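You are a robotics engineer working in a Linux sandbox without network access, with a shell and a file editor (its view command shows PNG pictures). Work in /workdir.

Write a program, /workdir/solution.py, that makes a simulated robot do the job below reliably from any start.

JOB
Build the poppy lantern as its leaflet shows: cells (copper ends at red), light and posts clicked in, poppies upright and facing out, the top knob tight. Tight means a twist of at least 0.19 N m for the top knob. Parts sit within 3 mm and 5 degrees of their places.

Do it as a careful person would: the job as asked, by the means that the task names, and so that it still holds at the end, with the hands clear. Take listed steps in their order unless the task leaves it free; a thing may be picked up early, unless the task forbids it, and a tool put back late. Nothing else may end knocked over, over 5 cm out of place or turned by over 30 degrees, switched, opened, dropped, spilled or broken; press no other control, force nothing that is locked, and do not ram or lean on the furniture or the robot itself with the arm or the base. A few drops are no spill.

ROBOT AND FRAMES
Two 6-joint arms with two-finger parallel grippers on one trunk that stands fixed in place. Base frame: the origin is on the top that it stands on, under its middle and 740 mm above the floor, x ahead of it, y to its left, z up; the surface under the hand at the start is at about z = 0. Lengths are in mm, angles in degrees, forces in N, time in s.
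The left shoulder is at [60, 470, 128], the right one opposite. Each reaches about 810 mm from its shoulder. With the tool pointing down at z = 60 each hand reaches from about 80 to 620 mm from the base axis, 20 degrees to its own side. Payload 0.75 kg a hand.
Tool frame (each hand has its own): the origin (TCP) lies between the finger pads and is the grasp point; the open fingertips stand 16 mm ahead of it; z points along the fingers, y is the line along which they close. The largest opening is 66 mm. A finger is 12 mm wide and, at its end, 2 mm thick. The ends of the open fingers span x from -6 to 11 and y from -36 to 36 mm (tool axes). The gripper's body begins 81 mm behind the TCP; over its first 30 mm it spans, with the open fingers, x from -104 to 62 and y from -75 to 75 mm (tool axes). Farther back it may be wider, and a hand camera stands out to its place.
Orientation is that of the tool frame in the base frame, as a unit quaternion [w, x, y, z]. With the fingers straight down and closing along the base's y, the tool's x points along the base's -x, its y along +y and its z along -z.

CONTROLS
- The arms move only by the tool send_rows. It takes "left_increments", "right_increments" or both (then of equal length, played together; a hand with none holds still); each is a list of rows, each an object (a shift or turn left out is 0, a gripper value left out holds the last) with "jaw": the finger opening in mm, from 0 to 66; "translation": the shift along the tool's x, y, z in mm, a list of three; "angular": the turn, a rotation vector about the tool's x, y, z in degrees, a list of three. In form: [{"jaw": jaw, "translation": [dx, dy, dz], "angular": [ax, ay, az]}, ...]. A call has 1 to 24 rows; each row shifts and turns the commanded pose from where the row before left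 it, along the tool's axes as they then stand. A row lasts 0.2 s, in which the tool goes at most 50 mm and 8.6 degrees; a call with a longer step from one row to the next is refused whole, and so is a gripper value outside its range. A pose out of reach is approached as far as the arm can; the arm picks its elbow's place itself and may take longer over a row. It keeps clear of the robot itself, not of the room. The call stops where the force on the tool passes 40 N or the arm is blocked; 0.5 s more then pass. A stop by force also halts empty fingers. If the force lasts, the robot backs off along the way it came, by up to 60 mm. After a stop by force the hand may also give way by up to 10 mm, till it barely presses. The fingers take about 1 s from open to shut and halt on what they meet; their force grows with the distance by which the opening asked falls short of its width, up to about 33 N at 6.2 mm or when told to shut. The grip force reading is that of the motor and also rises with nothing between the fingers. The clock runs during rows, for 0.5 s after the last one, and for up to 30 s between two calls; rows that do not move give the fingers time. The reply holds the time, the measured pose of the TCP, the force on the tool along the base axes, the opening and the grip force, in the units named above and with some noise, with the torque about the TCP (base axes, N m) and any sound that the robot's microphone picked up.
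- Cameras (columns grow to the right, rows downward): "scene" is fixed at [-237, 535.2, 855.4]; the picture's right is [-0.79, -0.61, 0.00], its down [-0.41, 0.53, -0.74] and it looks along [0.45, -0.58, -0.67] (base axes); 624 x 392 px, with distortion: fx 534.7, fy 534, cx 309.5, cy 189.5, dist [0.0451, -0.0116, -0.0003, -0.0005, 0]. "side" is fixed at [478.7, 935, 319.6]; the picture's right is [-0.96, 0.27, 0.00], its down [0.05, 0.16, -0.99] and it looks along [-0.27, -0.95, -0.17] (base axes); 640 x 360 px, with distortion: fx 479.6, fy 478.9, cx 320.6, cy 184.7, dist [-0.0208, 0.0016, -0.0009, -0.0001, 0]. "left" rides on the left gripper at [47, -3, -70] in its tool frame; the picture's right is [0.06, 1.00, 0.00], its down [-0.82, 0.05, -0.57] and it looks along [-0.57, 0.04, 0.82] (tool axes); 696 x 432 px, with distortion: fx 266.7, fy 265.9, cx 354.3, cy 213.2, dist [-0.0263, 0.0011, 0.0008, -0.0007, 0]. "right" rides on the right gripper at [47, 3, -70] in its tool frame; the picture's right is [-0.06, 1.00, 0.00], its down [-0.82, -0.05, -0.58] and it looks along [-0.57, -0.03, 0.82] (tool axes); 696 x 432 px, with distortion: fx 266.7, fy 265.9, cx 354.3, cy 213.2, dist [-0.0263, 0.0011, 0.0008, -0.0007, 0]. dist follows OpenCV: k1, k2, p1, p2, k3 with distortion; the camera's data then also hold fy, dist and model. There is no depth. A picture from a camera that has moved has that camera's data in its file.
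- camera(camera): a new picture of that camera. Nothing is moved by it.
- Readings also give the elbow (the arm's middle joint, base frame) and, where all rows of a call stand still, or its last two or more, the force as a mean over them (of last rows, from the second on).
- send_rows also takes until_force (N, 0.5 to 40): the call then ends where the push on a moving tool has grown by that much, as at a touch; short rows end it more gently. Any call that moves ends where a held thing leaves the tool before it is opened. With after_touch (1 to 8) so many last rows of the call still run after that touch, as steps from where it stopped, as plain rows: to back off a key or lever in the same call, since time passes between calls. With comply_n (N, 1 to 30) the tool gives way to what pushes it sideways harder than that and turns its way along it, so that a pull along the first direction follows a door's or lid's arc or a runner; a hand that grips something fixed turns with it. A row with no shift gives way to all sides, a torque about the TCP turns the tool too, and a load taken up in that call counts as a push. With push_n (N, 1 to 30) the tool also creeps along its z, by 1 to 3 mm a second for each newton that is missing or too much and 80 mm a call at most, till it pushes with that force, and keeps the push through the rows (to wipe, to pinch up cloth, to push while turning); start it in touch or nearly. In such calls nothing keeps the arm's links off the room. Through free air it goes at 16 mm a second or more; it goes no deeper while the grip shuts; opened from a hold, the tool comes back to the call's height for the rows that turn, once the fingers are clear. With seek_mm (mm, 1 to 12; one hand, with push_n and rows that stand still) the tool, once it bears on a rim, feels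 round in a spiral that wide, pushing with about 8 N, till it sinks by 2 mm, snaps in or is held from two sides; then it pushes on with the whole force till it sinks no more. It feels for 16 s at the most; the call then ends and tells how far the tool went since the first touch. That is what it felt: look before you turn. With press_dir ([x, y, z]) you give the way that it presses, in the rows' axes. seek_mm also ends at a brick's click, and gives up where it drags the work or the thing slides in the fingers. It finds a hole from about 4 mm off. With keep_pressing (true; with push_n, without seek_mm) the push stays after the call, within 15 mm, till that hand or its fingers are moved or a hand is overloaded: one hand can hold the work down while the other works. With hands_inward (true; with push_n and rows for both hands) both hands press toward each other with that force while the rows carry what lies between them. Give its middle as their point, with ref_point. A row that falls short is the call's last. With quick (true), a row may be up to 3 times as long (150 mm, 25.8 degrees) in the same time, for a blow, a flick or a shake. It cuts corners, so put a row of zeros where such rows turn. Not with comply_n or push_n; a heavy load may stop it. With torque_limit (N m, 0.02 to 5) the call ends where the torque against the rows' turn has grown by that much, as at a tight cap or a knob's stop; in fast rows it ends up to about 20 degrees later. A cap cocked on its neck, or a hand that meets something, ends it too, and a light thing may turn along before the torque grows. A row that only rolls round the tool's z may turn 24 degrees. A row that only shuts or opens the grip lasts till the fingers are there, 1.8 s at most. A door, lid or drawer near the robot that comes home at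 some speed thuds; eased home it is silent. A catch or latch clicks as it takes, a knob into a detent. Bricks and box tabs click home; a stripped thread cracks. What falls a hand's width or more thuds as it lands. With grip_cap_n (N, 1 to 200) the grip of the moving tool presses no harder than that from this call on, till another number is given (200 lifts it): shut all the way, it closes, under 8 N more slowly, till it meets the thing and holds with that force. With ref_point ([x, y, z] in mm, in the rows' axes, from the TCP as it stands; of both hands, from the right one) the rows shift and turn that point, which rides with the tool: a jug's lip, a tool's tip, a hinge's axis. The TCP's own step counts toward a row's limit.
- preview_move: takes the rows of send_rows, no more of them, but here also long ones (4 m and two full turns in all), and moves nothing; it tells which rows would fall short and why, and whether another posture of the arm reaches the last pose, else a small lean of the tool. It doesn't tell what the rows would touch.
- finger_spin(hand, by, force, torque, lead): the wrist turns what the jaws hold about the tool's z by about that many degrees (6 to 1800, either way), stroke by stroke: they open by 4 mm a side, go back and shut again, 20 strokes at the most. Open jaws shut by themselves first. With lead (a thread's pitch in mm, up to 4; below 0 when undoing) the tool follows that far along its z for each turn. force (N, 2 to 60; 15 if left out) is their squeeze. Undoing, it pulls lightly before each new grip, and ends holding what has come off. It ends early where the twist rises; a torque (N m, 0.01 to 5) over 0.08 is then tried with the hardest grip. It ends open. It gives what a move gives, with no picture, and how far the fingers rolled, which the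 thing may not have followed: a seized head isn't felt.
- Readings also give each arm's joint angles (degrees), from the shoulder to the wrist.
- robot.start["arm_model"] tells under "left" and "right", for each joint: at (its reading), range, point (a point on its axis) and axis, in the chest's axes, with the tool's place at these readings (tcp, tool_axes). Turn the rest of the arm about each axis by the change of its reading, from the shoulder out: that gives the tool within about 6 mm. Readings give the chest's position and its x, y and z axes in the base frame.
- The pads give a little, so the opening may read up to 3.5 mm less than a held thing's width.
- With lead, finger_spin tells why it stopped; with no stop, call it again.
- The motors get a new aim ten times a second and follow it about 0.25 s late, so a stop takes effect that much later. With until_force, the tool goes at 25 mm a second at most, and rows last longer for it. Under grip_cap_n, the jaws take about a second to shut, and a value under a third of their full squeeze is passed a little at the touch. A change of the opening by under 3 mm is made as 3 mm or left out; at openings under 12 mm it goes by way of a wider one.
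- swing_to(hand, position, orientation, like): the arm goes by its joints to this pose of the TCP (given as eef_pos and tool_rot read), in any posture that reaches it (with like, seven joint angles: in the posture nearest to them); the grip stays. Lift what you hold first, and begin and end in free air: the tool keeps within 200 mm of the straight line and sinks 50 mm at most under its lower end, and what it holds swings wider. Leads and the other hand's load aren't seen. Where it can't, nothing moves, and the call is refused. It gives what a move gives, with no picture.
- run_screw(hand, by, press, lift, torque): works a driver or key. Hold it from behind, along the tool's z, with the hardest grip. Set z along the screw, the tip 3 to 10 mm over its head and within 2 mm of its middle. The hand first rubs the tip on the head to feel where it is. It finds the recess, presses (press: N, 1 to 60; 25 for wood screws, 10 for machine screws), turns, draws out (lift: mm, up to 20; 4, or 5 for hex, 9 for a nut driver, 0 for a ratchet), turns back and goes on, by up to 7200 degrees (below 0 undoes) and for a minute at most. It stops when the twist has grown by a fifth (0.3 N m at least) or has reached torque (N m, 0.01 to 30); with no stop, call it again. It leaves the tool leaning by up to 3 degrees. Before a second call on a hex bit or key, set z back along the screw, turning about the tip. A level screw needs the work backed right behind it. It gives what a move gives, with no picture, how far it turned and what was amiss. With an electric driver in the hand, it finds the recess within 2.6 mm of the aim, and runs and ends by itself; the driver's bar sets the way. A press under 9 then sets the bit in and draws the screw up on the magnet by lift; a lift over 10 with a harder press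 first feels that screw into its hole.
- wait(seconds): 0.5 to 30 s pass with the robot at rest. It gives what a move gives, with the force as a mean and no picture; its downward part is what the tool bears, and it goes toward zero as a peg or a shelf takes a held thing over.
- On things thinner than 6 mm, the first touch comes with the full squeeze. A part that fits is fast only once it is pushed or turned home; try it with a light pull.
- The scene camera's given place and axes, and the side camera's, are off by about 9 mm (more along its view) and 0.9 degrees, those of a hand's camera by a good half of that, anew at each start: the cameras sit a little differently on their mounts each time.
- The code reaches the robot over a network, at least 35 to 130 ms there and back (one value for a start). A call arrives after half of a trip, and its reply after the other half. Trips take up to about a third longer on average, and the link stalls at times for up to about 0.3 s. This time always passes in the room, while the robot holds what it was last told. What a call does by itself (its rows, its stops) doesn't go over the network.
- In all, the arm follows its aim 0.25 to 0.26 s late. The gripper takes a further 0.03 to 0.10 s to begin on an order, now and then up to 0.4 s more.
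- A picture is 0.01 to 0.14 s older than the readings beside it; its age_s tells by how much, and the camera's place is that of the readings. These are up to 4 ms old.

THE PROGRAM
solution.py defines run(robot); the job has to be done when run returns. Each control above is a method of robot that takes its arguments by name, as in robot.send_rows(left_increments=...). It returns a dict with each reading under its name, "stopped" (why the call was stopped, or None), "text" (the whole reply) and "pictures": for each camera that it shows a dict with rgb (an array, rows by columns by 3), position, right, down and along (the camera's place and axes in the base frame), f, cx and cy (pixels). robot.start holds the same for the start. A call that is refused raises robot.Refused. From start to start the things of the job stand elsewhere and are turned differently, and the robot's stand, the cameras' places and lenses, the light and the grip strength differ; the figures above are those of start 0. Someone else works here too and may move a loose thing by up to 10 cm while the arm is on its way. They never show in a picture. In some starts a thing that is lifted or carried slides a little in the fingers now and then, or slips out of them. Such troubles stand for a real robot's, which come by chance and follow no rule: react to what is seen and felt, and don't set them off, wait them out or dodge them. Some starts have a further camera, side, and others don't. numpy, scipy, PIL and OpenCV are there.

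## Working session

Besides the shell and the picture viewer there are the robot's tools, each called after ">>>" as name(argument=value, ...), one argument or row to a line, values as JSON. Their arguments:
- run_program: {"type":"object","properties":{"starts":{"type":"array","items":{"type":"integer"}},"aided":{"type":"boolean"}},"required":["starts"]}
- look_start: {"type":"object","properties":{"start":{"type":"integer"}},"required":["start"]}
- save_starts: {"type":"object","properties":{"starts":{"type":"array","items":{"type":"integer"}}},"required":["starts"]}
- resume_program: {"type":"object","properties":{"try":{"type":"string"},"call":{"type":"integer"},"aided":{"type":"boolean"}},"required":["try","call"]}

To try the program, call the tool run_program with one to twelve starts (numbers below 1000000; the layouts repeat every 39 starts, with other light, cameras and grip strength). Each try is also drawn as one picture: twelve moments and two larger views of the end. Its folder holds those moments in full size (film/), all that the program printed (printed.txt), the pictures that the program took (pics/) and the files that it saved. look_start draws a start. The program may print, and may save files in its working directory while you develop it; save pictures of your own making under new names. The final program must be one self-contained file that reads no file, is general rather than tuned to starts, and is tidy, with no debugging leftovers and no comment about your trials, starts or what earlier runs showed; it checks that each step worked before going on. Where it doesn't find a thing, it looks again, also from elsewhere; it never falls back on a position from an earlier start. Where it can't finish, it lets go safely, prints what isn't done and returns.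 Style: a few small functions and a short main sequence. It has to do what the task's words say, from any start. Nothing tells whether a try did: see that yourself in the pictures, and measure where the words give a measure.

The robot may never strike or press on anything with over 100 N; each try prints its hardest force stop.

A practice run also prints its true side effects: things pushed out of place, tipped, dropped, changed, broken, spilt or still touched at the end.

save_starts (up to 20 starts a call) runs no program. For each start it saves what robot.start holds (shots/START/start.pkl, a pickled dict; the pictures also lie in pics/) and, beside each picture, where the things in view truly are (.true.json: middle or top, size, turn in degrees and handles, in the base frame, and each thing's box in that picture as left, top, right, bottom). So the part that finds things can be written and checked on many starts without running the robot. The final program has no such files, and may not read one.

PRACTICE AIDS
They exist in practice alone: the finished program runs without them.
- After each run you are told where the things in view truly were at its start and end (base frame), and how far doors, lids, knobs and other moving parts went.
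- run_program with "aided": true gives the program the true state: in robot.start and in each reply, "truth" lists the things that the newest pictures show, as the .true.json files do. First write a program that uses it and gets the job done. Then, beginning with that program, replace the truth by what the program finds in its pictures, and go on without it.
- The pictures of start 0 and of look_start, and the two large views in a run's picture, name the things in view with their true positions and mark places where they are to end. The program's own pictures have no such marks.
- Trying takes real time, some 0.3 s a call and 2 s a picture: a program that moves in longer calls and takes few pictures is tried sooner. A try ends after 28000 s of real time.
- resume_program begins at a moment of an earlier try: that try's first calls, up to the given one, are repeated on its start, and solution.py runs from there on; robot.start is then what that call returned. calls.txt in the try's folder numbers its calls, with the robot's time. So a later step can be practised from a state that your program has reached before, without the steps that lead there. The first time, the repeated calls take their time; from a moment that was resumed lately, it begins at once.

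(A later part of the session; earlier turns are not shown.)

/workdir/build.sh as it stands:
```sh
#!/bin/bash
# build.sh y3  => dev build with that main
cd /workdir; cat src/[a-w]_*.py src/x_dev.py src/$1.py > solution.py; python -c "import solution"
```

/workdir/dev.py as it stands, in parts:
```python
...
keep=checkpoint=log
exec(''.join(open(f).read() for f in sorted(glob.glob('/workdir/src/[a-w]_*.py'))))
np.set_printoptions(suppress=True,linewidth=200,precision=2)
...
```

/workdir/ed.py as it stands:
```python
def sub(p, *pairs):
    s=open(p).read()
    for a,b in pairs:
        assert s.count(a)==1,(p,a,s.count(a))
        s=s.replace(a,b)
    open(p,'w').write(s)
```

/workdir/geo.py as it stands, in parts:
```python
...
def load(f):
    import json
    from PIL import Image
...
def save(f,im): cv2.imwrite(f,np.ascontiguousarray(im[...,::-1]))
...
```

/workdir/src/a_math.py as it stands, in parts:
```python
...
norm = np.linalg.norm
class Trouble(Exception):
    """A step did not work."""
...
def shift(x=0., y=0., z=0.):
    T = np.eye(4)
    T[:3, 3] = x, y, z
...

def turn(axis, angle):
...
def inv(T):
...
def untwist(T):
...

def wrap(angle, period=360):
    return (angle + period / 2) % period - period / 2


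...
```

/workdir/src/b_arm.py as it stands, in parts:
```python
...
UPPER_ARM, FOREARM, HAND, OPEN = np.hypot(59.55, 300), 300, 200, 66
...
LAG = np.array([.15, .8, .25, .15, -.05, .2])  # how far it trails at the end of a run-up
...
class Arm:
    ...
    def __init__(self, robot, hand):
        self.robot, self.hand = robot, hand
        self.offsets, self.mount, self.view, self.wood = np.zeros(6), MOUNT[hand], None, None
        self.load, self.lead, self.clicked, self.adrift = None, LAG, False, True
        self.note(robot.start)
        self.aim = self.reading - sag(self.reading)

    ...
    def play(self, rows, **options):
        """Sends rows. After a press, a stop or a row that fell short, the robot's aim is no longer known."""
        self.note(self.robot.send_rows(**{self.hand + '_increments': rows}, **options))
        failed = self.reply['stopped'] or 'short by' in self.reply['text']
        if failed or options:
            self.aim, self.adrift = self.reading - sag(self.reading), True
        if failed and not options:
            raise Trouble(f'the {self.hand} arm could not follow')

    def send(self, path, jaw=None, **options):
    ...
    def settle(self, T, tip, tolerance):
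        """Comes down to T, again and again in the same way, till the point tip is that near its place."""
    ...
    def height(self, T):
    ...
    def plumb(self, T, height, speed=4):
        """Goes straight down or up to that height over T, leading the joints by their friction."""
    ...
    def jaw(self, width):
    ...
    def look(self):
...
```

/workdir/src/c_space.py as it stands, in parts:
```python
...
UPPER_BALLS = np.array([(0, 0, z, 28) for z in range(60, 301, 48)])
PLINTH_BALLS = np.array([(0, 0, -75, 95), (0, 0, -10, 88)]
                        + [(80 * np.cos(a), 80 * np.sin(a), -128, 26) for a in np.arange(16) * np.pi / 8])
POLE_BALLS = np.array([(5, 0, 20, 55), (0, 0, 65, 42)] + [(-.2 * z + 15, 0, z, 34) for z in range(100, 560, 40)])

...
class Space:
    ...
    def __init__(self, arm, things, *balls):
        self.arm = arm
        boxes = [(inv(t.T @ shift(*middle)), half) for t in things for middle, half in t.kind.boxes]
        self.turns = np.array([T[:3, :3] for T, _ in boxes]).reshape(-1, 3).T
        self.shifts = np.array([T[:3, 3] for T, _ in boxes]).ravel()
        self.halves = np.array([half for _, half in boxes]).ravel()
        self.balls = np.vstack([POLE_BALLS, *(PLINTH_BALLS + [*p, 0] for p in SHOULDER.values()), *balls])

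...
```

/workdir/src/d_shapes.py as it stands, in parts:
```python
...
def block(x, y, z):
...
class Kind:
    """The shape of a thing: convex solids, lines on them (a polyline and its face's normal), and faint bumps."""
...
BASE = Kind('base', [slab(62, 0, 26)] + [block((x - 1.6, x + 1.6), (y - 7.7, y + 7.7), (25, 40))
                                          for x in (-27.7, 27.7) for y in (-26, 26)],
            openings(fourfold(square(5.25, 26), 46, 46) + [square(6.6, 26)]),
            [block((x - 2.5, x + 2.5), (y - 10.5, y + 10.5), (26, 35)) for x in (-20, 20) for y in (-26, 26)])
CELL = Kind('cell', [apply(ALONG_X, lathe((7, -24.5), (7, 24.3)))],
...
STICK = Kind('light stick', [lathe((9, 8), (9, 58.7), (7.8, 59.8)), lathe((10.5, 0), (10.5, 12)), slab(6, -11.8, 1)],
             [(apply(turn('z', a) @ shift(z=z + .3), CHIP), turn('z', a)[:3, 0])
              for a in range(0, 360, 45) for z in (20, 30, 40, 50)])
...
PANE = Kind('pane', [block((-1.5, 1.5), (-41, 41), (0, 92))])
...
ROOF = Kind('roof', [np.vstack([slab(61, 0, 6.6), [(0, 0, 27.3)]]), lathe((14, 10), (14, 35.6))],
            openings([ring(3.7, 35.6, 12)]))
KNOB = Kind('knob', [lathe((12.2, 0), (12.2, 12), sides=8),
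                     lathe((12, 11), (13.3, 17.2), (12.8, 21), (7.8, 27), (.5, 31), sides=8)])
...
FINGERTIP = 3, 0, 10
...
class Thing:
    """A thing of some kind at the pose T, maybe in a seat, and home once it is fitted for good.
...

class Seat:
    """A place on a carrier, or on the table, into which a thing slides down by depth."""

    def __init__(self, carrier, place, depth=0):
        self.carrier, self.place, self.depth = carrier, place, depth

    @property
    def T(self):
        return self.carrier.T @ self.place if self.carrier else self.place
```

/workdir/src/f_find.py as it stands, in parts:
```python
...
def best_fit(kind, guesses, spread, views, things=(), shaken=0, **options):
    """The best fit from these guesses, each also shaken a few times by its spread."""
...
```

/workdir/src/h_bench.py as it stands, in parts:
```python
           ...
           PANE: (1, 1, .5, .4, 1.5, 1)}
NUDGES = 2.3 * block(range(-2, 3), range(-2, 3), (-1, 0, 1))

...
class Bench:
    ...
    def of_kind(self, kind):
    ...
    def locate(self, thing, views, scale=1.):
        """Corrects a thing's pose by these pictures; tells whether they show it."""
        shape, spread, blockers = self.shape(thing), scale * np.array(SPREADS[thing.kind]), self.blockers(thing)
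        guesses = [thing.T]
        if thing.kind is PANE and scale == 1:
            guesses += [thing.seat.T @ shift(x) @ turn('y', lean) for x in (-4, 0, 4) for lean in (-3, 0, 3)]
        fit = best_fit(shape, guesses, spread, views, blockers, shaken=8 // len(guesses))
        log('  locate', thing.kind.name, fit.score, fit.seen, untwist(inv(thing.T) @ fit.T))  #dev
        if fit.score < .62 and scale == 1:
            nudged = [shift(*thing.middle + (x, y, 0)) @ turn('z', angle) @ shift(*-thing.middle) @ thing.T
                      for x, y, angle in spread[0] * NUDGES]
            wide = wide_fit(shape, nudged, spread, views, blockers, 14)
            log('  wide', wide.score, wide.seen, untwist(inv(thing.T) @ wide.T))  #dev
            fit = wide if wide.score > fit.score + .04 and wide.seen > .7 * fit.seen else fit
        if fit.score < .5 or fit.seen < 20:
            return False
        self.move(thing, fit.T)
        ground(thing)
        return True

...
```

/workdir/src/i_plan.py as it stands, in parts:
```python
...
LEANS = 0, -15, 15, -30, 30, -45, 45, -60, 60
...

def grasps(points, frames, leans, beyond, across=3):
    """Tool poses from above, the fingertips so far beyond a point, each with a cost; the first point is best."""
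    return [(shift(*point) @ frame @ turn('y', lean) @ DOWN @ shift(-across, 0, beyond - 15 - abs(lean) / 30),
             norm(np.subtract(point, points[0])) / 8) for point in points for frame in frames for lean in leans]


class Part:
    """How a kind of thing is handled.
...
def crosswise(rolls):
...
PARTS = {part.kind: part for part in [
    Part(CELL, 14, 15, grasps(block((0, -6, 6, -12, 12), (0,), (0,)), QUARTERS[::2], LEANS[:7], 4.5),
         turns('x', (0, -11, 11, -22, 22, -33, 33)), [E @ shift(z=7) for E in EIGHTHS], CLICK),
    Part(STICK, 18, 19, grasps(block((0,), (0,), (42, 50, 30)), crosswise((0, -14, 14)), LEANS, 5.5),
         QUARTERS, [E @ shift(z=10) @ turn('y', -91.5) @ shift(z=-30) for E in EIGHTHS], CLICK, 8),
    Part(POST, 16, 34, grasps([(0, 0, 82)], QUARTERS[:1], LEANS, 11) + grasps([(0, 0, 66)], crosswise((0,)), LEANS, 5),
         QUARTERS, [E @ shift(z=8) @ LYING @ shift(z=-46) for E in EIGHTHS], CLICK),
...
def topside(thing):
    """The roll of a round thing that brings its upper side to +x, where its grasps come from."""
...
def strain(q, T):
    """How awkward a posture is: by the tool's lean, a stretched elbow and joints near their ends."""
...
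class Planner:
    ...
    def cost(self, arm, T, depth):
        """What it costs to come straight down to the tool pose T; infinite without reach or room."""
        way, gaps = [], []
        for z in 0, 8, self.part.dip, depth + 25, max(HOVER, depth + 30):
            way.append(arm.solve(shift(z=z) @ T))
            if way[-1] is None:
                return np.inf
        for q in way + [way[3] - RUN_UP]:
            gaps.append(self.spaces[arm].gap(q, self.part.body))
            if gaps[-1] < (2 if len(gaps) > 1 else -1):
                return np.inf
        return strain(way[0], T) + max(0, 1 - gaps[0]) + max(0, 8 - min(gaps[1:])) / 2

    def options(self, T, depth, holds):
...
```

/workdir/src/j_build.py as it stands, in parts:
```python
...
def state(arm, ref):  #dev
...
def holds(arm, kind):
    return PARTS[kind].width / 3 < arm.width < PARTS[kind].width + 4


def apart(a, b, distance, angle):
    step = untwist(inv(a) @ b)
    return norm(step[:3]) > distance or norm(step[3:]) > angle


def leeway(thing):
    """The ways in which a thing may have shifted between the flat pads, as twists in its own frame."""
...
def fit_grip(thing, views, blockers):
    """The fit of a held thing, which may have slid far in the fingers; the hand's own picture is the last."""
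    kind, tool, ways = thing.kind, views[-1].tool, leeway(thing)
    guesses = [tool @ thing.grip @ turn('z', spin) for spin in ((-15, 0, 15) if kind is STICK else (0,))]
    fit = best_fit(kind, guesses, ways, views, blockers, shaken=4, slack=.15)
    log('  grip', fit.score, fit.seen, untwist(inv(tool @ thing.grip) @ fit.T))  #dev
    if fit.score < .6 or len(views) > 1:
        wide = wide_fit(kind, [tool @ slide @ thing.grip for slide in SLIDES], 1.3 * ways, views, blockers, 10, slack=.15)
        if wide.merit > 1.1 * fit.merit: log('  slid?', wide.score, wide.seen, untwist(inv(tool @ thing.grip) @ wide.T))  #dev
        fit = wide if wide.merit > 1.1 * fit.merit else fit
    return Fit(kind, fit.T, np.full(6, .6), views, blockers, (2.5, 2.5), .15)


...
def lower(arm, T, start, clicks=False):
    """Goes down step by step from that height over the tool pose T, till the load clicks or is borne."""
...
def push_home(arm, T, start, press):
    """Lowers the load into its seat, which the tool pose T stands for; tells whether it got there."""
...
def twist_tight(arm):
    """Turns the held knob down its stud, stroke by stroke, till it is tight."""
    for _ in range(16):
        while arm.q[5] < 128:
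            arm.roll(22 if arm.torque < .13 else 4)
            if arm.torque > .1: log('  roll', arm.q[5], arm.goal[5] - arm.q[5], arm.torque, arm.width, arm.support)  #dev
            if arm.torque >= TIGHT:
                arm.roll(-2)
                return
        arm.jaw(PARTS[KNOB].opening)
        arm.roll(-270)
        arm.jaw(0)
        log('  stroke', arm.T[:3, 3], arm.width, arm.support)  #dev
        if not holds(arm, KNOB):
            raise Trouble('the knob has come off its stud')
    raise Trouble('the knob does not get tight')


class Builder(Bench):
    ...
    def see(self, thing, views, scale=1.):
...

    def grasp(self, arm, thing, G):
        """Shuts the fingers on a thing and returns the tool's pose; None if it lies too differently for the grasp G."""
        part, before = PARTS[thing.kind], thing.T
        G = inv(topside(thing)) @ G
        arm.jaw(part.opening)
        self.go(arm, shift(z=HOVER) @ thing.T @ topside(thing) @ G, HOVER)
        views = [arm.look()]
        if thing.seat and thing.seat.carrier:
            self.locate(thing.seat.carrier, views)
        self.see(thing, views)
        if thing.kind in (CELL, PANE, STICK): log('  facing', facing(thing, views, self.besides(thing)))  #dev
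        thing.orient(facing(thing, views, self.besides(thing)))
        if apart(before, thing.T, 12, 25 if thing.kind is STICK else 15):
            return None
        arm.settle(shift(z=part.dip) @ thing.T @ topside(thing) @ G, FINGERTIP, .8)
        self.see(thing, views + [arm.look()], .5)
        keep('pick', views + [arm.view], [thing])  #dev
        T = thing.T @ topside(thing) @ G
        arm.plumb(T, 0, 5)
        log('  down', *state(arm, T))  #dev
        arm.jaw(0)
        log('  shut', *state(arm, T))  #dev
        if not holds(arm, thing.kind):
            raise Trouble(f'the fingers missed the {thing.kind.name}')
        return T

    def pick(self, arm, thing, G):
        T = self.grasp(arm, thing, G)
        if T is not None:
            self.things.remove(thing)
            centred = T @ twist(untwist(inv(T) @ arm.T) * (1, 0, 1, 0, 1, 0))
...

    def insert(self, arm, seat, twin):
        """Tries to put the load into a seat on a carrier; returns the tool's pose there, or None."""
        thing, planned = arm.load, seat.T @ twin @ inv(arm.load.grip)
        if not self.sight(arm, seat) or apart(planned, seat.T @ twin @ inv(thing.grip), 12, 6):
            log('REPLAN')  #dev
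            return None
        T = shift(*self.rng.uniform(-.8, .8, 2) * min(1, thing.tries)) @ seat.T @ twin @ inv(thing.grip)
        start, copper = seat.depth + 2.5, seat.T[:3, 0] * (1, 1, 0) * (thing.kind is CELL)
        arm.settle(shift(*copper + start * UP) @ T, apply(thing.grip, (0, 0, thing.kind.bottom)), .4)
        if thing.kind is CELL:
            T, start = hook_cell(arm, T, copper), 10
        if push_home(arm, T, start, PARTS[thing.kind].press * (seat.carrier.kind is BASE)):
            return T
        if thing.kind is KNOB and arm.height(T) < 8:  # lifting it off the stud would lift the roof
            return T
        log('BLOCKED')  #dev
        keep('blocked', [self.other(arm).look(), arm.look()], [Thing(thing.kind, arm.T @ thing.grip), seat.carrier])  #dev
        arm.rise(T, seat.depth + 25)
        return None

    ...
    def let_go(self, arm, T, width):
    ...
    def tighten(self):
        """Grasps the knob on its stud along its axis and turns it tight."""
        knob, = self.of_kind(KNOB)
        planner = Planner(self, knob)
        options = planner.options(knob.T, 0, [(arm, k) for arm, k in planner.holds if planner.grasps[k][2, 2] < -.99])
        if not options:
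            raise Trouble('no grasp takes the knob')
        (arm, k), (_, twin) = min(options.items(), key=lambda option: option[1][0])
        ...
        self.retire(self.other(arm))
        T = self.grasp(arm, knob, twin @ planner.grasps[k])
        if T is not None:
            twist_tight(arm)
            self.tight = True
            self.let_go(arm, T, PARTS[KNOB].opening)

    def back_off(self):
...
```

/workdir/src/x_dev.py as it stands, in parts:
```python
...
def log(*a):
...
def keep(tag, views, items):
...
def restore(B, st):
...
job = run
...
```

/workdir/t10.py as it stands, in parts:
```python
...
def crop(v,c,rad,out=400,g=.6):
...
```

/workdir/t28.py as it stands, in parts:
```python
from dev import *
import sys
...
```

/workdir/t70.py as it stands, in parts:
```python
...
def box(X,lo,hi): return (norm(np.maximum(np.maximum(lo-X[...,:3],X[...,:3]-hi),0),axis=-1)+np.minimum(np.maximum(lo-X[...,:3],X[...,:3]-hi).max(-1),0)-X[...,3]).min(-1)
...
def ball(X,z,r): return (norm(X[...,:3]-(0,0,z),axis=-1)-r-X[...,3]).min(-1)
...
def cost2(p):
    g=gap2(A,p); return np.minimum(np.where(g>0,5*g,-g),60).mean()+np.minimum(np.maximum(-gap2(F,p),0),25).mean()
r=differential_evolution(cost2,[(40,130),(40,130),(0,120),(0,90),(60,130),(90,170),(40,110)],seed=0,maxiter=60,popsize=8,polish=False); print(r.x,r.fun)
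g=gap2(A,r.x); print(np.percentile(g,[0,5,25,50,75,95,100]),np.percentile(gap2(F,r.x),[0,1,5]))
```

View /workdir/v/a.png

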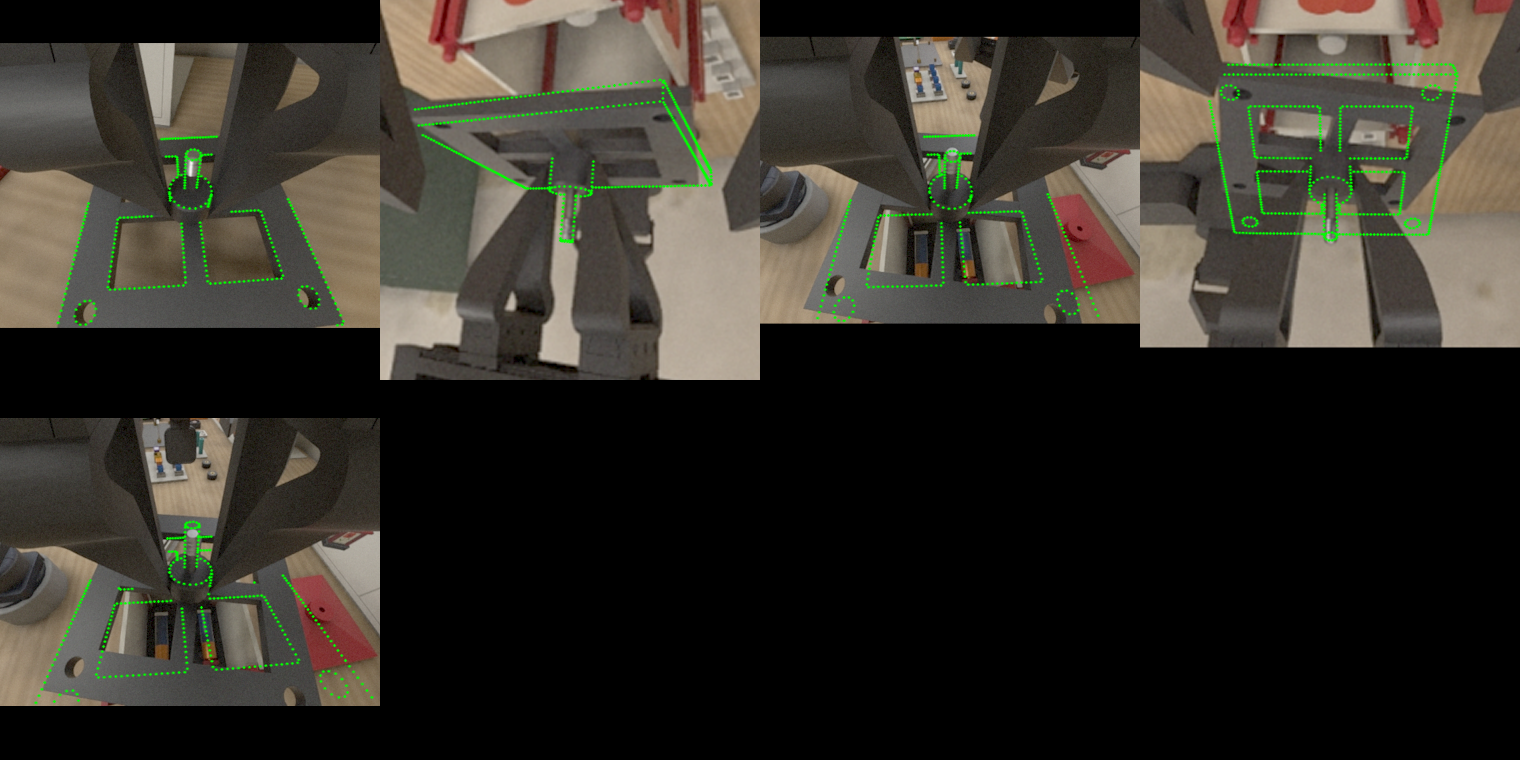

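```bash
cd /workdir && cp -r src src_bak031 && python - <<'E'
from ed import sub
sub('src/d_shapes.py',
("[block((x - 2.5, x + 2.5), (y - 10.5, y + 10.5), (26, 35)) for x in (-20, 20) for y in (-26, 26)])",
 "[block((x - 5, x + 5), (y - 10.5, y + 10.5), (26, 38)) for x in (-20, 20) for y in (-26, 26)])"),
("""class Seat:
""","""PLINTHS = Thing(Kind('plinths', [block((-195, 172), (y - 78, y + 78), (0, 82)) for y in (-470, 470)], step=999),
                np.eye(4))


class Seat:
"""))
sub('src/c_space.py',
("""PLINTH_BALLS = np.array([(0, 0, -75, 95), (0, 0, -10, 88)]
                        + [(80 * np.cos(a), 80 * np.sin(a), -128, 26) for a in np.arange(16) * np.pi / 8])
""","""SHOULDER_BALLS = np.array([(0, 0, -100, 120), (0, 0, -10, 88)])
"""),
("for t in things for middle, half in t.kind.boxes]","for t in (PLINTHS, *things) for middle, half in t.kind.boxes]"),
("PLINTH_BALLS + [*p, 0]","SHOULDER_BALLS + [*p, 0]"))
sub('src/h_bench.py',
("""NUDGES =""","""VARIANTS = {PANE: [shift(x) @ turn('y', lean) for x in (-4, 0, 4) for lean in (-3, 0, 3)],
            KNOB: [shift(z=z) @ turn('z', angle) for z in (0, -3, -6) for angle in (0, 15, 30)]}
NUDGES ="""),
("""        if thing.kind is PANE and scale == 1:
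            guesses += [thing.seat.T @ shift(x) @ turn('y', lean) for x in (-4, 0, 4) for lean in (-3, 0, 3)]
""","""        if thing.seat and scale == 1:
            guesses += [thing.seat.T @ variant for variant in VARIANTS.get(thing.kind, ())]
"""))
sub('src/j_build.py',
("""    return PARTS[kind].width / 3 < arm.width < PARTS[kind].width + 4
""","""    return arm.width > PARTS[kind].width / 3


def shut(arm, kind):
    arm.jaw(0)
    if not holds(arm, kind) or arm.width > PARTS[kind].width + 2:
        raise Trouble(f'the fingers missed the {kind.name}')
"""),
("for spin in ((-15, 0, 15) if kind is STICK else (0,))]","for spin in ((-16, -8, 0, 8, 16) if PARTS[kind].spin else (0,))]"),
("fit = best_fit(kind, guesses, ways, views, blockers, shaken=4, slack=.15)","fit = best_fit(kind, guesses, ways, views, blockers, shaken=1 + 3 // len(guesses), slack=.15)"),
("""        arm.jaw(0)
        log('  stroke', arm.T[:3, 3], arm.width, arm.support)  #dev
        if not holds(arm, KNOB):
            raise Trouble('the knob has come off its stud')
""","""        shut(arm, KNOB)
        log('  stroke', arm.T[:3, 3], arm.width, arm.support)  #dev
"""),
("""    def grasp(self, arm, thing, G):
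        \"\"\"Shuts the fingers on a thing and returns the tool's pose; None if it lies too differently for the grasp G.\"\"\"
        part, before = PARTS[thing.kind], thing.T
        G = inv(topside(thing)) @ G
        arm.jaw(part.opening)
""","""    def approach(self, arm, thing, G, opening):
        \"\"\"Brings the fingers over a thing; returns the tool's pose for the grasp G, or None if it lies otherwise.\"\"\"
        part, before = PARTS[thing.kind], thing.T
        G = inv(topside(thing)) @ G
        arm.jaw(opening)
"""),
("""        T = thing.T @ topside(thing) @ G
        arm.plumb(T, 0, 5)
        log('  down', *state(arm, T))  #dev
        arm.jaw(0)
        log('  shut', *state(arm, T))  #dev
        if not holds(arm, thing.kind):
            raise Trouble(f'the fingers missed the {thing.kind.name}')
        return T

    def pick(self, arm, thing, G):
        T = self.grasp(arm, thing, G)
        if T is not None:
""","""        return thing.T @ topside(thing) @ G

    def pick(self, arm, thing, G):
        T = self.approach(arm, thing, G, PARTS[thing.kind].opening)
        if T is not None:
            arm.plumb(T, 0, 5)
            log('  down', *state(arm, T))  #dev
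            shut(arm, thing.kind)
            log('  shut', *state(arm, T))  #dev
"""),
("""        if push_home(arm, T, start, PARTS[thing.kind].press * (seat.carrier.kind is BASE)):
            return T
        if thing.kind is KNOB and arm.height(T) < 8:  # lifting it off the stud would lift the roof
            return T
""","""        seated = push_home(arm, T, start, PARTS[thing.kind].press * (seat.carrier.kind is BASE))
        if self.caught(arm, T) if thing.kind is KNOB else seated:
            return T
"""),
("""    def insert(self, arm, seat, twin):""","""    def over_roof(self, arm):
        \"\"\"How high the tool stands over the roof, by the hand's own picture.\"\"\"
        roof, = self.of_kind(ROOF)
        fit = best_fit(ROOF, [shift(z=z) @ roof.T for z in (0, 3, 6)], (2, 2, 2, 1, 1, 1), [arm.look()], shaken=2, slack=.01)
        log('  roof', fit.score, fit.seen, untwist(inv(roof.T) @ fit.T), arm.height(fit.T))  #dev
        keep('roof', [arm.view], [Thing(ROOF, fit.T)])  #dev
        return arm.height(fit.T)

    def caught(self, arm, T):
        \"\"\"Tells by a light pull whether the held knob has caught its thread: then the roof comes along.\"\"\"
        low, before = arm.height(T), self.over_roof(arm)
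        for z in np.arange(low, low + 16, 2):
            arm.plumb(T, z)
            log('  pull', z, *state(arm, T))  #dev
            if arm.height(T) > low + 3:
                break
        if self.over_roof(arm) - before > (arm.height(T) - low) / 2:
            return False
        lower(arm, T, z)
        return True

    def insert(self, arm, seat, twin):"""),
("""        T = self.grasp(arm, knob, twin @ planner.grasps[k])
        if T is not None:
            twist_tight(arm)
            self.tight = True
            self.let_go(arm, T, PARTS[KNOB].opening)
""","""        T = self.approach(arm, knob, twin @ planner.grasps[k], OPEN)
        if T is not None:
            arm.settle(T, FINGERTIP, .8)
            shut(arm, KNOB)
            log('  shut', *state(arm, T))  #dev
            twist_tight(arm)
            self.let_go(arm, T, OPEN)
            views = [arm.look()]
            self.see(knob.seat.carrier, views)
            self.see(knob, views)
            log('KNOB', untwist(inv(knob.seat.T) @ knob.T))  #dev
            self.tight = (knob.T - knob.seat.T)[2, 3] < -3
"""))
E
./build.sh y4 && OMP_NUM_THREADS=1 timeout 560 python t28.py $(seq 0 19)
```

```text
0  | 1 cell r>7 stick r>10 | 2  | 3  | 4  | 5  | 6  | 7 stick r>41 pane l>8 | 8  | 9 stick r>40 pane l>7 | 10 stick XXX pane l>7 | 11  | 12  | 13  | 14  | 15  | 16  | 17  | 18  | 19  | 
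```

```bash
cd /workdir && OMP_NUM_THREADS=1 timeout 560 python t28.py $(seq 20 38); echo; grep -n "^PICK\|^PLACE" runs/027_start5/printed.txt | tail -5;  grep -n "^PICK\|^PLACE" runs/027_start12/printed.txt | tail -6
```

```text
20 cell r>7 | 21  | 22  | 23 stick r>10 | 24  | 25 stick r>40 | 26  | 27  | 28  | 29  | 30 pane l>5 | 31 pane l>6 | 32 stick XXX | 33  | 34  | 35 pane l>5 | 36  | 37 stick r>40 r15 | 38  | 
535:PICK roof right lean 0.36 True call 569
544:PLACE lean 0.57 True call 580
567:PICK knob left lean 0.01 True call 603
579:PLACE lean 1.01 True call 616
595:PICK tighten left lean 0 True call 634
727:PICK knob right lean 0.11 True call 765
758:PICK knob left lean 29.99 True call 817
775:PICK knob left lean 14.81 True call 846
819:PICK knob left lean 29.74 True call 919
836:PICK knob right lean 0.18 True call 947
853:PICK knob left lean 30.25 True call 977
```

```bash
cd /workdir && sed "s#/workdir/src/#/workdir/src_bak031/#" dev.py > dev_old.py && sed 's/from dev import/from dev_old import/' t28.py > t28o.py && OMP_NUM_THREADS=1 python t28o.py 1 7 9 10 23 25 32 37; echo; OMP_NUM_THREADS=1 python - <<'E'
from dev import *
for k in range(39):
    L=[t for t in true_things(k) if t['name']=='light stick']
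    if L: c=np.array(L[0]['centre']); d=c[:2]-(60,-470); print(k,c,d,L[0]['yaw'],L[0]['tilt']) if norm(d)<260 else 0
E
./pr.sh 025_start10 | cut -c1-300
```

```text
1 cell r>7 stick r>10 | 7 stick r14 pane l>8 | 9 stick r>40 pane l>7 | 10 pane l>7 | 23 stick r>10 | 25 stick r>40 | 32 stick r>43 | 37 stick r>40 r15 | 
7 [ 260. -376.   10.] [200.  94.] 103.0 92
8 [  -8. -322.   10.] [-68. 148.] -164.0 92
9 [ 165. -293.   10.] [105. 177.] -157.0 92
10 [ 184. -375.   10.] [124.  95.] -68.0 92
16 [ 302. -450.   10.] [242.  20.] -146.0 92
19 [ 194. -263.   11.] [134. 207.] 0.0 93
21 [ 152. -343.   10.] [ 92. 127.] -12.0 92
22 [ 294. -368.   16.] [234. 102.] 136.0 92
25 [ 234. -309.   14.] [174. 161.] -128.0 99
26 [ 198. -278.   14.] [138. 192.] -97.0 80
27 [ 123. -228.   10.] [ 63. 242.] 112.0 92
30 [ 215. -356.   16.] [155. 114.] -90.0 93
31 [ 210. -348.   14.] [150. 122.] 148.0 99
32 [ 146. -350.   16.] [ 86. 120.] -177.0 93
33 [ 225. -404.   10.] [165.  66.] 100.0 92
34 [ 249. -321.   15.] [189. 149.] -125.0 80
35 [ 235. -384.   10.] [175.  86.] 170.0 92
37 [ 103. -246.   10.] [ 43. 224.] -101.0 92
== 025_start10 |67 cell R10 f0 >7 * @-3 |99 cell R21 <TRUTH moved lantern cell [219. -25. 85.] -> [219. -28. 37.] tilt 5 call 102> f0 >6 * @-1 |128 light R41~ <TRUTH moved lantern cell [254. -67. 81.] -> [253. -67. 38.] tilt 13 call 131> >43~ @-2 |150 light R46 l72(1,9) g67(1,17) >45 g56(0,17) <REPL
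```

```bash
cd /workdir && cat >> t70.py <<'E'
def torus(X,R,z,r): return (np.hypot(norm(X[...,:2],axis=-1)-R,X[...,2]-z)-r-X[...,3]).min(-1)
def gap3(X,p): return np.minimum.reduce([box(X,np.array([-255,-p[1],-50]),np.array([p[0],p[1],p[2]])),torus(X,p[3],p[4],p[5]),ball(X,p[6],p[7])])
def cost3(p):
    g=gap3(A,p); return np.minimum(np.abs(g),25).mean()+np.minimum(np.maximum(-gap3(F,p),0),25).mean()
for seed in 0,1:
    r=differential_evolution(cost3,[(40,130),(40,130),(0,120),(20,100),(20,90),(15,60),(90,170),(20,110)],seed=seed,maxiter=70,popsize=8,polish=False); print(r.x,r.fun)
    g=gap3(A,r.x); print(np.percentile(g,[0,5,25,50,75,95,100]),np.percentile(gap3(F,r.x),[0,1,5]))
E
sed -i 's/^r=differential_evolution(cost2,/#&/; s/^g=gap2(A/#&/' t70.py; OMP_NUM_THREADS=1 python t70.py
```

```text
[108.36  69.55  81.26  85.98  66.65  29.79 126.87  51.15] 3.3006998198845503
[-13.15  -6.88  -2.59   0.07   2.55   7.19   9.63] [-4.6  -1.61  4.01]
[109.01  70.48  81.05  85.09  65.38  31.26 113.    55.07] 3.2838888926170946
[-13.39  -7.18  -2.69  -0.12   2.33   6.83   9.61] [-5.34 -1.54  4.05]
```

```bash
cd /workdir && python - <<'E'
from PIL import Image
import glob
print(glob.glob('shots/10/pics/*'))
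ims=[Image.open(f'shots/{k}/pics/000_scene.png').convert('RGB').crop((250,60,500,260)).resize((750,600),Image.BICUBIC) for k in (10,32)]
o=Image.new('RGB',(1500,600)); [o.paste(i,(750*n,0)) for n,i in enumerate(ims)]; o.save('v/a.png')
E
```

```text
['shots/10/pics/000_scene.png', 'shots/10/pics/000_left.json', 'shots/10/pics/000_left.png', 'shots/10/pics/000_side.true.json', 'shots/10/pics/000_scene.json', 'shots/10/pics/000_scene.true.json', 'shots/10/pics/000_right.true.json', 'shots/10/pics/000_right.png', 'shots/10/pics/000_left.true.json', 'shots/10/pics/000_side.json', 'shots/10/pics/000_right.json', 'shots/10/pics/000_side.png']
```

View /workdir/v/a.png

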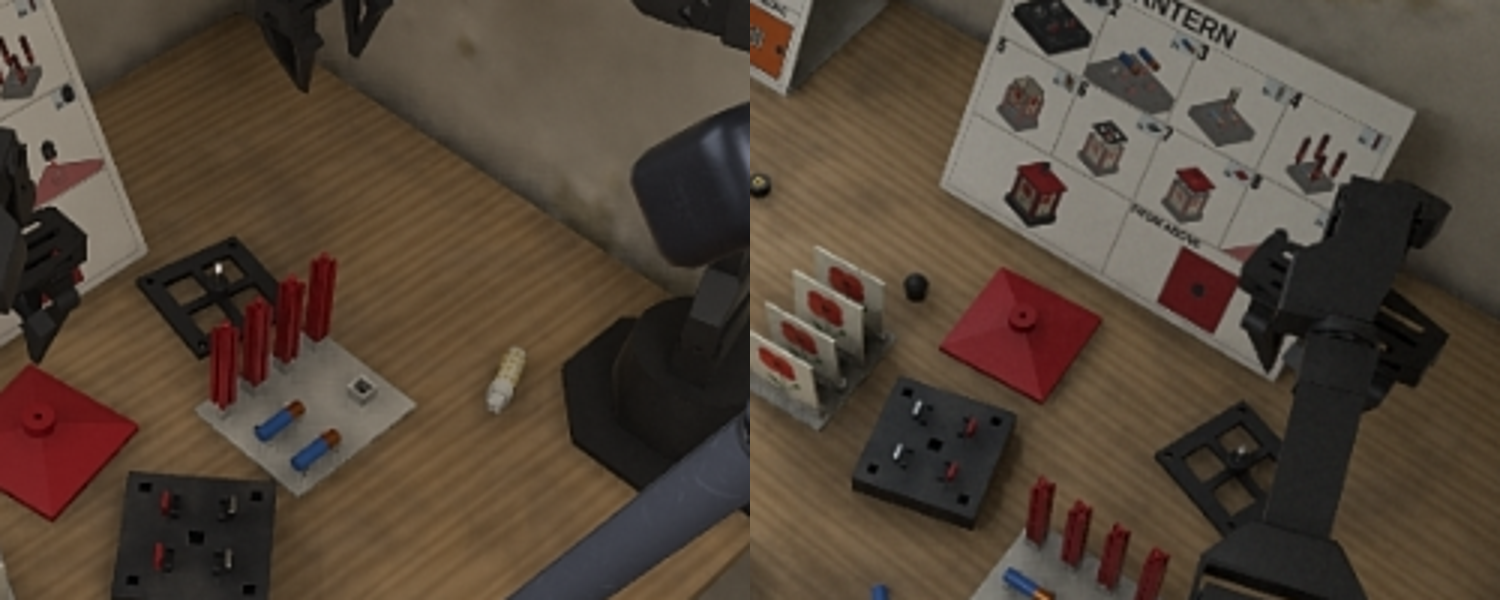

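```bash
cd /workdir && python - <<'E'
from ed import sub
sub('src/d_shapes.py',("block((-195, 172), (y - 78, y + 78), (0, 82))","block((-195, 170), (y - 72, y + 72), (0, 82))"))
sub('src/c_space.py',
("""SHOULDER_BALLS = np.array([(0, 0, -100, 120), (0, 0, -10, 88)])
""","""SHOULDER_BALLS = np.array([(0, 0, -8, 65)] + [(85 * np.cos(a), 85 * np.sin(a), z, 30)
                                              for a in np.arange(16) * np.pi / 8 for z in (-120, -63)])
"""))
sub('src/b_arm.py',
("        self.load, self.lead, self.clicked, self.adrift = None, LAG, False, True\n","        self.load, self.lead, self.clicked, self.adrift, self.failures = None, LAG, False, True, []\n"),
("""        if failed and not options:
""","""        if failed and not options:
            self.failures.append(self.T)
"""))
sub('src/a_math.py',("def wrap(",'''def apart(a, b, distance, angle):
    step = untwist(inv(a) @ b)
    return norm(step[:3]) > distance or norm(step[3:]) > angle


def wrap('''))
sub('src/j_build.py',('''def apart(a, b, distance, angle):
    step = untwist(inv(a) @ b)
    return norm(step[:3]) > distance or norm(step[3:]) > angle


''',''))
sub('src/i_plan.py',
("""        return strain(way[0], T) + max(0, 1 - gaps[0]) + max(0, 8 - min(gaps[1:])) / 2
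""","""        failures = sum(not apart(T, stop, 60, 20) for stop in arm.failures)
        return strain(way[0], T) + max(0, 1 - gaps[0]) + max(0, 8 - min(gaps[1:])) / 2 + 15 * failures
"""))
E
./build.sh y4; OMP_NUM_THREADS=1 python t28.py 1 7 8 9 10 21 23 25 32 33 37
```

```text
1 cell r>7 stick r>10 | 7 stick r14 pane l>8 | 8  | 9 stick r>40 pane l>7 | 10 stick r>46 pane l>7 | 21  | 23 stick r>10 | 25 stick r>40 | 32 stick XXX | 33  | 37 stick r>40 r15 | 
```

```bash
cd /workdir && python - <<'E'
from ed import sub
sub('src/i_plan.py',
("""    Part(STICK, 18, 19, grasps(block((0,), (0,), (42, 50, 30)), crosswise((0, -14, 14)), LEANS, 5.5),
""","""    Part(STICK, 18, 19, grasps(block((0,), (0,), (42, 50, 30)), crosswise((0, -14, 14)), LEANS, 5.5)
         + grasps(block((0,), (0,), (42, 30)), crosswise((-27, 27)), LEANS, 3.5, extra=4),
"""),
("""def grasps(points, frames, leans, beyond, across=3):""","""def grasps(points, frames, leans, beyond, across=3, extra=0):"""),
("""             norm(np.subtract(point, points[0])) / 8) for point in points for frame in frames for lean in leans]""",
"""             extra + norm(np.subtract(point, points[0])) / 8) for point in points for frame in frames for lean in leans]"""))
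E
./build.sh y4; time OMP_NUM_THREADS=1 python t28.py 1 7 8 9 10 21 23 25 32 33 37
```

```text
1 cell r>7 stick r>10 | 7 stick r14 pane l>8 | 8  | 9 stick r>40 pane l>7 | 10 stick r>46 pane l>7 | 21  | 23 stick r>10 | 25 stick r19 | 32 stick r>48 | 33  | 37 stick r>40 r15 | 
real	1m5.291s
user	1m5.250s
sys	0m0.028s
```

```bash
cd /workdir && cat > res.sh <<'E'
#!/bin/bash
# res.sh RUN CALL [extra.py] : build a dev program that goes on with the job from that checkpoint
cd /workdir; cat > src/y8.py <<F
def main(robot):
    global Builder
    B = Builder(robot); restore(B, pickle.load(open('/workdir/runs/$1/states.pkl', 'rb'))[$2])
    B.surveyed = lambda: True
    Builder = lambda r: B
    job(robot)
F
[ -n "$3" ] && cat $3 >> src/y8.py
./build.sh y8
E
chmod +x res.sh; ./res.sh 027_start12 718
```

```text
(no output)
```

>>> resume_program(
  try="027_start12",
  call=718,
  aided=true,
)

```text
start 12: the program ran to its end; ended at 1660 s after 177 calls; force stops 0; side effects: none; picture: runs/032_start12/film.png
truly, at the start (base frame, mm): lantern base middle [251.0, -75.0, 21.0], turned -96.0 degrees; poppy pane middle [213.0, 114.0, 52.0], turned -89.0 degrees; poppy pane middle [249.0, 115.0, 52.0], turned -89.0 degrees; poppy pane middle [290.0, 115.0, 52.0], turned -89.0 degrees; poppy pane middle [326.0, 116.0, 52.0], turned -89.0 degrees; top frame middle [442.0, -266.0, 24.0], turned -88.0 degrees; lantern roof middle [436.0, -110.0, 19.0], turned -94.0 degrees; lantern cell middle [120.0, -248.0, 7.0], turned -141.0 degrees; lantern cell middle [275.0, -171.0, 7.0], turned 3.0 degrees; light stick middle [364.0, -393.0, 10.0], turned 1.0 degrees; grooved post middle [330.0, -216.0, 65.0], turned -90.0 degrees; grooved post middle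 [330.0, -255.0, 65.0], turned -90.0 degrees; grooved post middle [330.0, -294.0, 65.0], turned -90.0 degrees; grooved post middle [330.0, -333.0, 65.0], turned -90.0 degrees; top knob middle [378.0, 51.0, 15.0], turned -153.0 degrees; panel rack middle [270.0, 115.0, 10.0], turned -89.0 degrees
truly, at the end (base frame, mm): lantern base middle [251.0, -74.0, 21.0], turned -96.0 degrees; poppy pane middle [206.0, -69.0, 74.0], turned -96.0 degrees; poppy pane middle [256.0, -28.0, 74.0], turned 174.0 degrees; poppy pane middle [246.0, -120.0, 74.0], turned -6.0 degrees; top frame middle [251.0, -74.0, 146.0], turned -97.0 degrees; lantern roof middle [251.0, -73.0, 145.0], turned -97.0 degrees; grooved post middle [292.0, -125.0, 73.0], turned -96.0 degrees; grooved post middle [302.0, -33.0, 73.0], turned -6.0 degrees; grooved post middle [201.0, -115.0, 73.0], turned -96.0 degrees; grooved post middle [210.0, -24.0, 73.0], turned -7.0 degrees; top knob middle [251.0, -74.0, 178.0], turned -112.0 degrees; motor driver middle [326.0, 415.0, 22.0], turned -90.0 degrees; motor driver middle [326.0, 375.0, 22.0], turned -90.0 degrees; radio module middle [280.0, 415.0, 18.0], turned -90.0 degrees; heat sink middle [280.0, 375.0, 19.0], turned -90.0 degrees; motor driver middle [326.0, 335.0, 22.0], turned -90.0 degrees
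```

```bash
cd /workdir && grep -v "^ settle\|^ *$" runs/032_start12/printed.txt | cut -c1-170 | head -90
```

```text
PLACE lean 12.01 True call 2
 locate base 0.67 757.34 [-0.7 -0.36 -0.78 0.18 0.14 0.19]
 anchor left 0.68 638.21 [-0.13 -0.14 -1.46 0.04 0.04 0.2 ]
 anchor right 0.65 119.0 [0.26 0.19 0.49 0.01 0.08 -0.2 ]
 grip 0.64 65.82 [0.47 -0.26 0.02 0.37 0.68 -0.18]
 fine 0.63 66.82 [0.48 -0.26 0. 0.32 0.71 -0.23]
 z 2.5 [0.1 -0.13 -0.04] [0.6 0.33 2.96] F [0.9 0.9 4.2] w 24.4 33.3
 z -0.5 [0.1 -0.13 -0.06] [0.42 0.43 0.35] F [1. 0.6 6.2] w 24.4 33.1
 z -3.5 [0.47 -0.3 -0.07] [1.16 1.71 0.35] F [1.6 2.8 10.6] w 24.4 32.9
 z -6.5 [0.95 -0.41 -0.17] [1.29 2.11 0.26] F [2.6 5.3 15. ] w 24.4 32.4
 roof 0.73 110.42 [0.22 -0.17 0.57 0.03 -0.15 -0.38] 60.69
 pull 0.46 [0.48 -0.29 -0.17] [0.55 0.62 0.35] F [-3. -4.9 0.5] w 24.4 33.9
 pull 2.46 [0.2 -0.05 -0.21] [0.33 0.23 0.46] F [-1.1 -4.5 0.3] w 24.4 32.7
 pull 4.46 [-0.35 0.15 -0.01] [-1.22 -0.76 0.06] F [-5. -10.7 -4.2] w 24.4 33.2
 pull 6.46 [-0.55 0.29 -0.09] [-1.55 -1.75 1.17] F [-4.6 -11.3 -5.5] w 24.4 33.4
 pull 8.46 [-0.55 0.29 -0.08] [-1.46 -1.75 2.37] F [-4.8 -10.3 -6.2] w 24.4 32.9
 pull 10.46 [-0.71 0.33 -0.06] [-1.49 -1.44 4.87] F [-5.3 -10.3 -6.7] w 24.4 33.2
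 roof 0.74 107.9 [1.45 -0.47 5.57 -0.12 -0.47 -0.38] 60.1
 z 7.46 [-0.4 0.26 -0.06] [-0.97 -0.55 5.17] F [0.7 0.7 1.8] w 24.4 33.0
 z 4.46 [-0.34 0.16 -0.09] [-0.94 -0.56 2.56] F [1.1 1.8 3.9] w 24.4 32.8
 z 1.46 [-0.17 0.11 -0.04] [-0.81 -0.56 0.87] F [0.5 0.8 5.8] w 24.4 33.6
 z -1.54 [0.04 -0.03 -0.06] [-0.79 -0.37 0.36] F [0.7 3.8 10.9] w 24.4 32.7
 z -4.54 [0.3 -0.27 0.02] [-1.17 -0.19 -0.16] F [-0.4 -0.1 14.2] w 24.4 33.3
 open [-0.29 0.04 0. ] [-1.16 -0.08 -5.15] F [-0.5 0.1 3.2] w 34.6 0.2
 locate base 0.69 752.87 [0.5 -0.19 0.05 0.07 -0.06 -0.18]
 locate knob 0.68 87.62 [0.49 -0.33 0.04 0.03 0.05 -0.41]
 placed 1 1 [0.49 -0.33 0.04 0.03 0.05 -0.41]
PICK tighten right lean 0 True call 34
 locate base 0.73 143.45 [-0.38 0.64 0.25 0.14 0.05 -0.32]
 locate knob 0.72 45.83 [0.28 -0.34 -1.16 0.01 -0. 0.69]
 locate knob 0.7 94.79 [-0.23 0.02 -0.49 -0.08 -0.02 0.15]
 shut [-0.53 0.1 -0.03] [-1.33 -0.98 -3.41] F [-4.2 -10.1 0.1] w 22.8 33.4
 stroke [248.13 -70.39 184.3 ] 23.1 -0.5
 stroke [248.44 -69.9 183.89] 23.4 0.3
 stroke [248.34 -69.99 184.02] 23.8 -0.3
 stroke [248.54 -70. 183.49] 24.4 2.1
 stroke [248.84 -70.38 183.81] 24.4 0.0
 stroke [248.33 -70.39 183.81] 24.4 0.8
 stroke [249.04 -69.99 184. ] 24.4 3.5
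 stroke [248.84 -70.1 184.09] 24.4 1.2
 roll 18.55 1.9 0.25 24.4 0.0
 roll 22.19 2.26 0.35 24.4 -0.1
 roll 25.69 2.76 0.38 24.4 -0.9
 open [-0.39 0.1 -24. ] [-1.01 0.03 -3.57] F [0.9 1.9 2.2] w 66.0 0.1
 locate base 0.74 147.48 [0.76 -1.83 0.28 0.01 -0.11 -0.92]
 locate knob 0.71 29.46 [0.21 0.88 -5.72 0.07 0.01 29.21]
KNOB [0.26 0.55 -7.37 -0.01 0. 30.04]
Done: the lantern is built.
```

```bash
cd /workdir && cat > src/e1.txt <<'E'
OFFS = [(3.5, 0), (0, -3.2), (-2, 2)]
_push = push_home
def push_home(arm, T, start, press):
    if OFFS:
        T[:2, 3] += OFFS.pop(0); arm.settle(shift(z=start) @ T, FINGERTIP, .4)
    return _push(arm, T, start, press)
E
./res.sh 027_start12 718 src/e1.txt
```

```text
(no output)
```

>>> resume_program(
  try="027_start12",
  call=718,
  aided=true,
)

```text
start 12: the program ran to its end; ended at 1701 s after 205 calls; force stops 0; side effects: none; picture: runs/033_start12/film.png
truly, at the start (base frame, mm): lantern base middle [251.0, -75.0, 21.0], turned -96.0 degrees; poppy pane middle [213.0, 114.0, 52.0], turned -89.0 degrees; poppy pane middle [249.0, 115.0, 52.0], turned -89.0 degrees; poppy pane middle [290.0, 115.0, 52.0], turned -89.0 degrees; poppy pane middle [326.0, 116.0, 52.0], turned -89.0 degrees; top frame middle [442.0, -266.0, 24.0], turned -88.0 degrees; lantern roof middle [436.0, -110.0, 19.0], turned -94.0 degrees; lantern cell middle [120.0, -248.0, 7.0], turned -141.0 degrees; lantern cell middle [275.0, -171.0, 7.0], turned 3.0 degrees; light stick middle [364.0, -393.0, 10.0], turned 1.0 degrees; grooved post middle [330.0, -216.0, 65.0], turned -90.0 degrees; grooved post middle [330.0, -255.0, 65.0], turned -90.0 degrees; grooved post middle [330.0, -294.0, 65.0], turned -90.0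 degrees; grooved post middle [330.0, -333.0, 65.0], turned -90.0 degrees; top knob middle [378.0, 51.0, 15.0], turned -153.0 degrees; panel rack middle [270.0, 115.0, 10.0], turned -89.0 degrees
truly, at the end (base frame, mm): lantern base middle [252.0, -75.0, 21.0], turned -96.0 degrees; poppy pane middle [206.0, -69.0, 74.0], turned -97.0 degrees; poppy pane middle [257.0, -29.0, 74.0], turned 174.0 degrees; poppy pane middle [246.0, -120.0, 74.0], turned -6.0 degrees; top frame middle [251.0, -75.0, 146.0], turned -96.0 degrees; lantern roof middle [251.0, -76.0, 145.0], turned -97.0 degrees; grooved post middle [292.0, -126.0, 73.0], turned -96.0 degrees; grooved post middle [303.0, -34.0, 73.0], turned -7.0 degrees; grooved post middle [201.0, -116.0, 73.0], turned -96.0 degrees; grooved post middle [211.0, -24.0, 73.0], turned -7.0 degrees; top knob middle [251.0, -75.0, 178.0], turned -111.0 degrees; motor driver middle [326.0, 415.0, 22.0], turned -90.0 degrees; motor driver middle [326.0, 375.0, 22.0], turned -90.0 degrees; radio module middle [280.0, 415.0, 18.0], turned -90.0 degrees; heat sink middle [280.0, 375.0, 19.0], turned -90.0 degrees; motor driver middle [326.0, 335.0, 22.0], turned -90.0 degrees
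```

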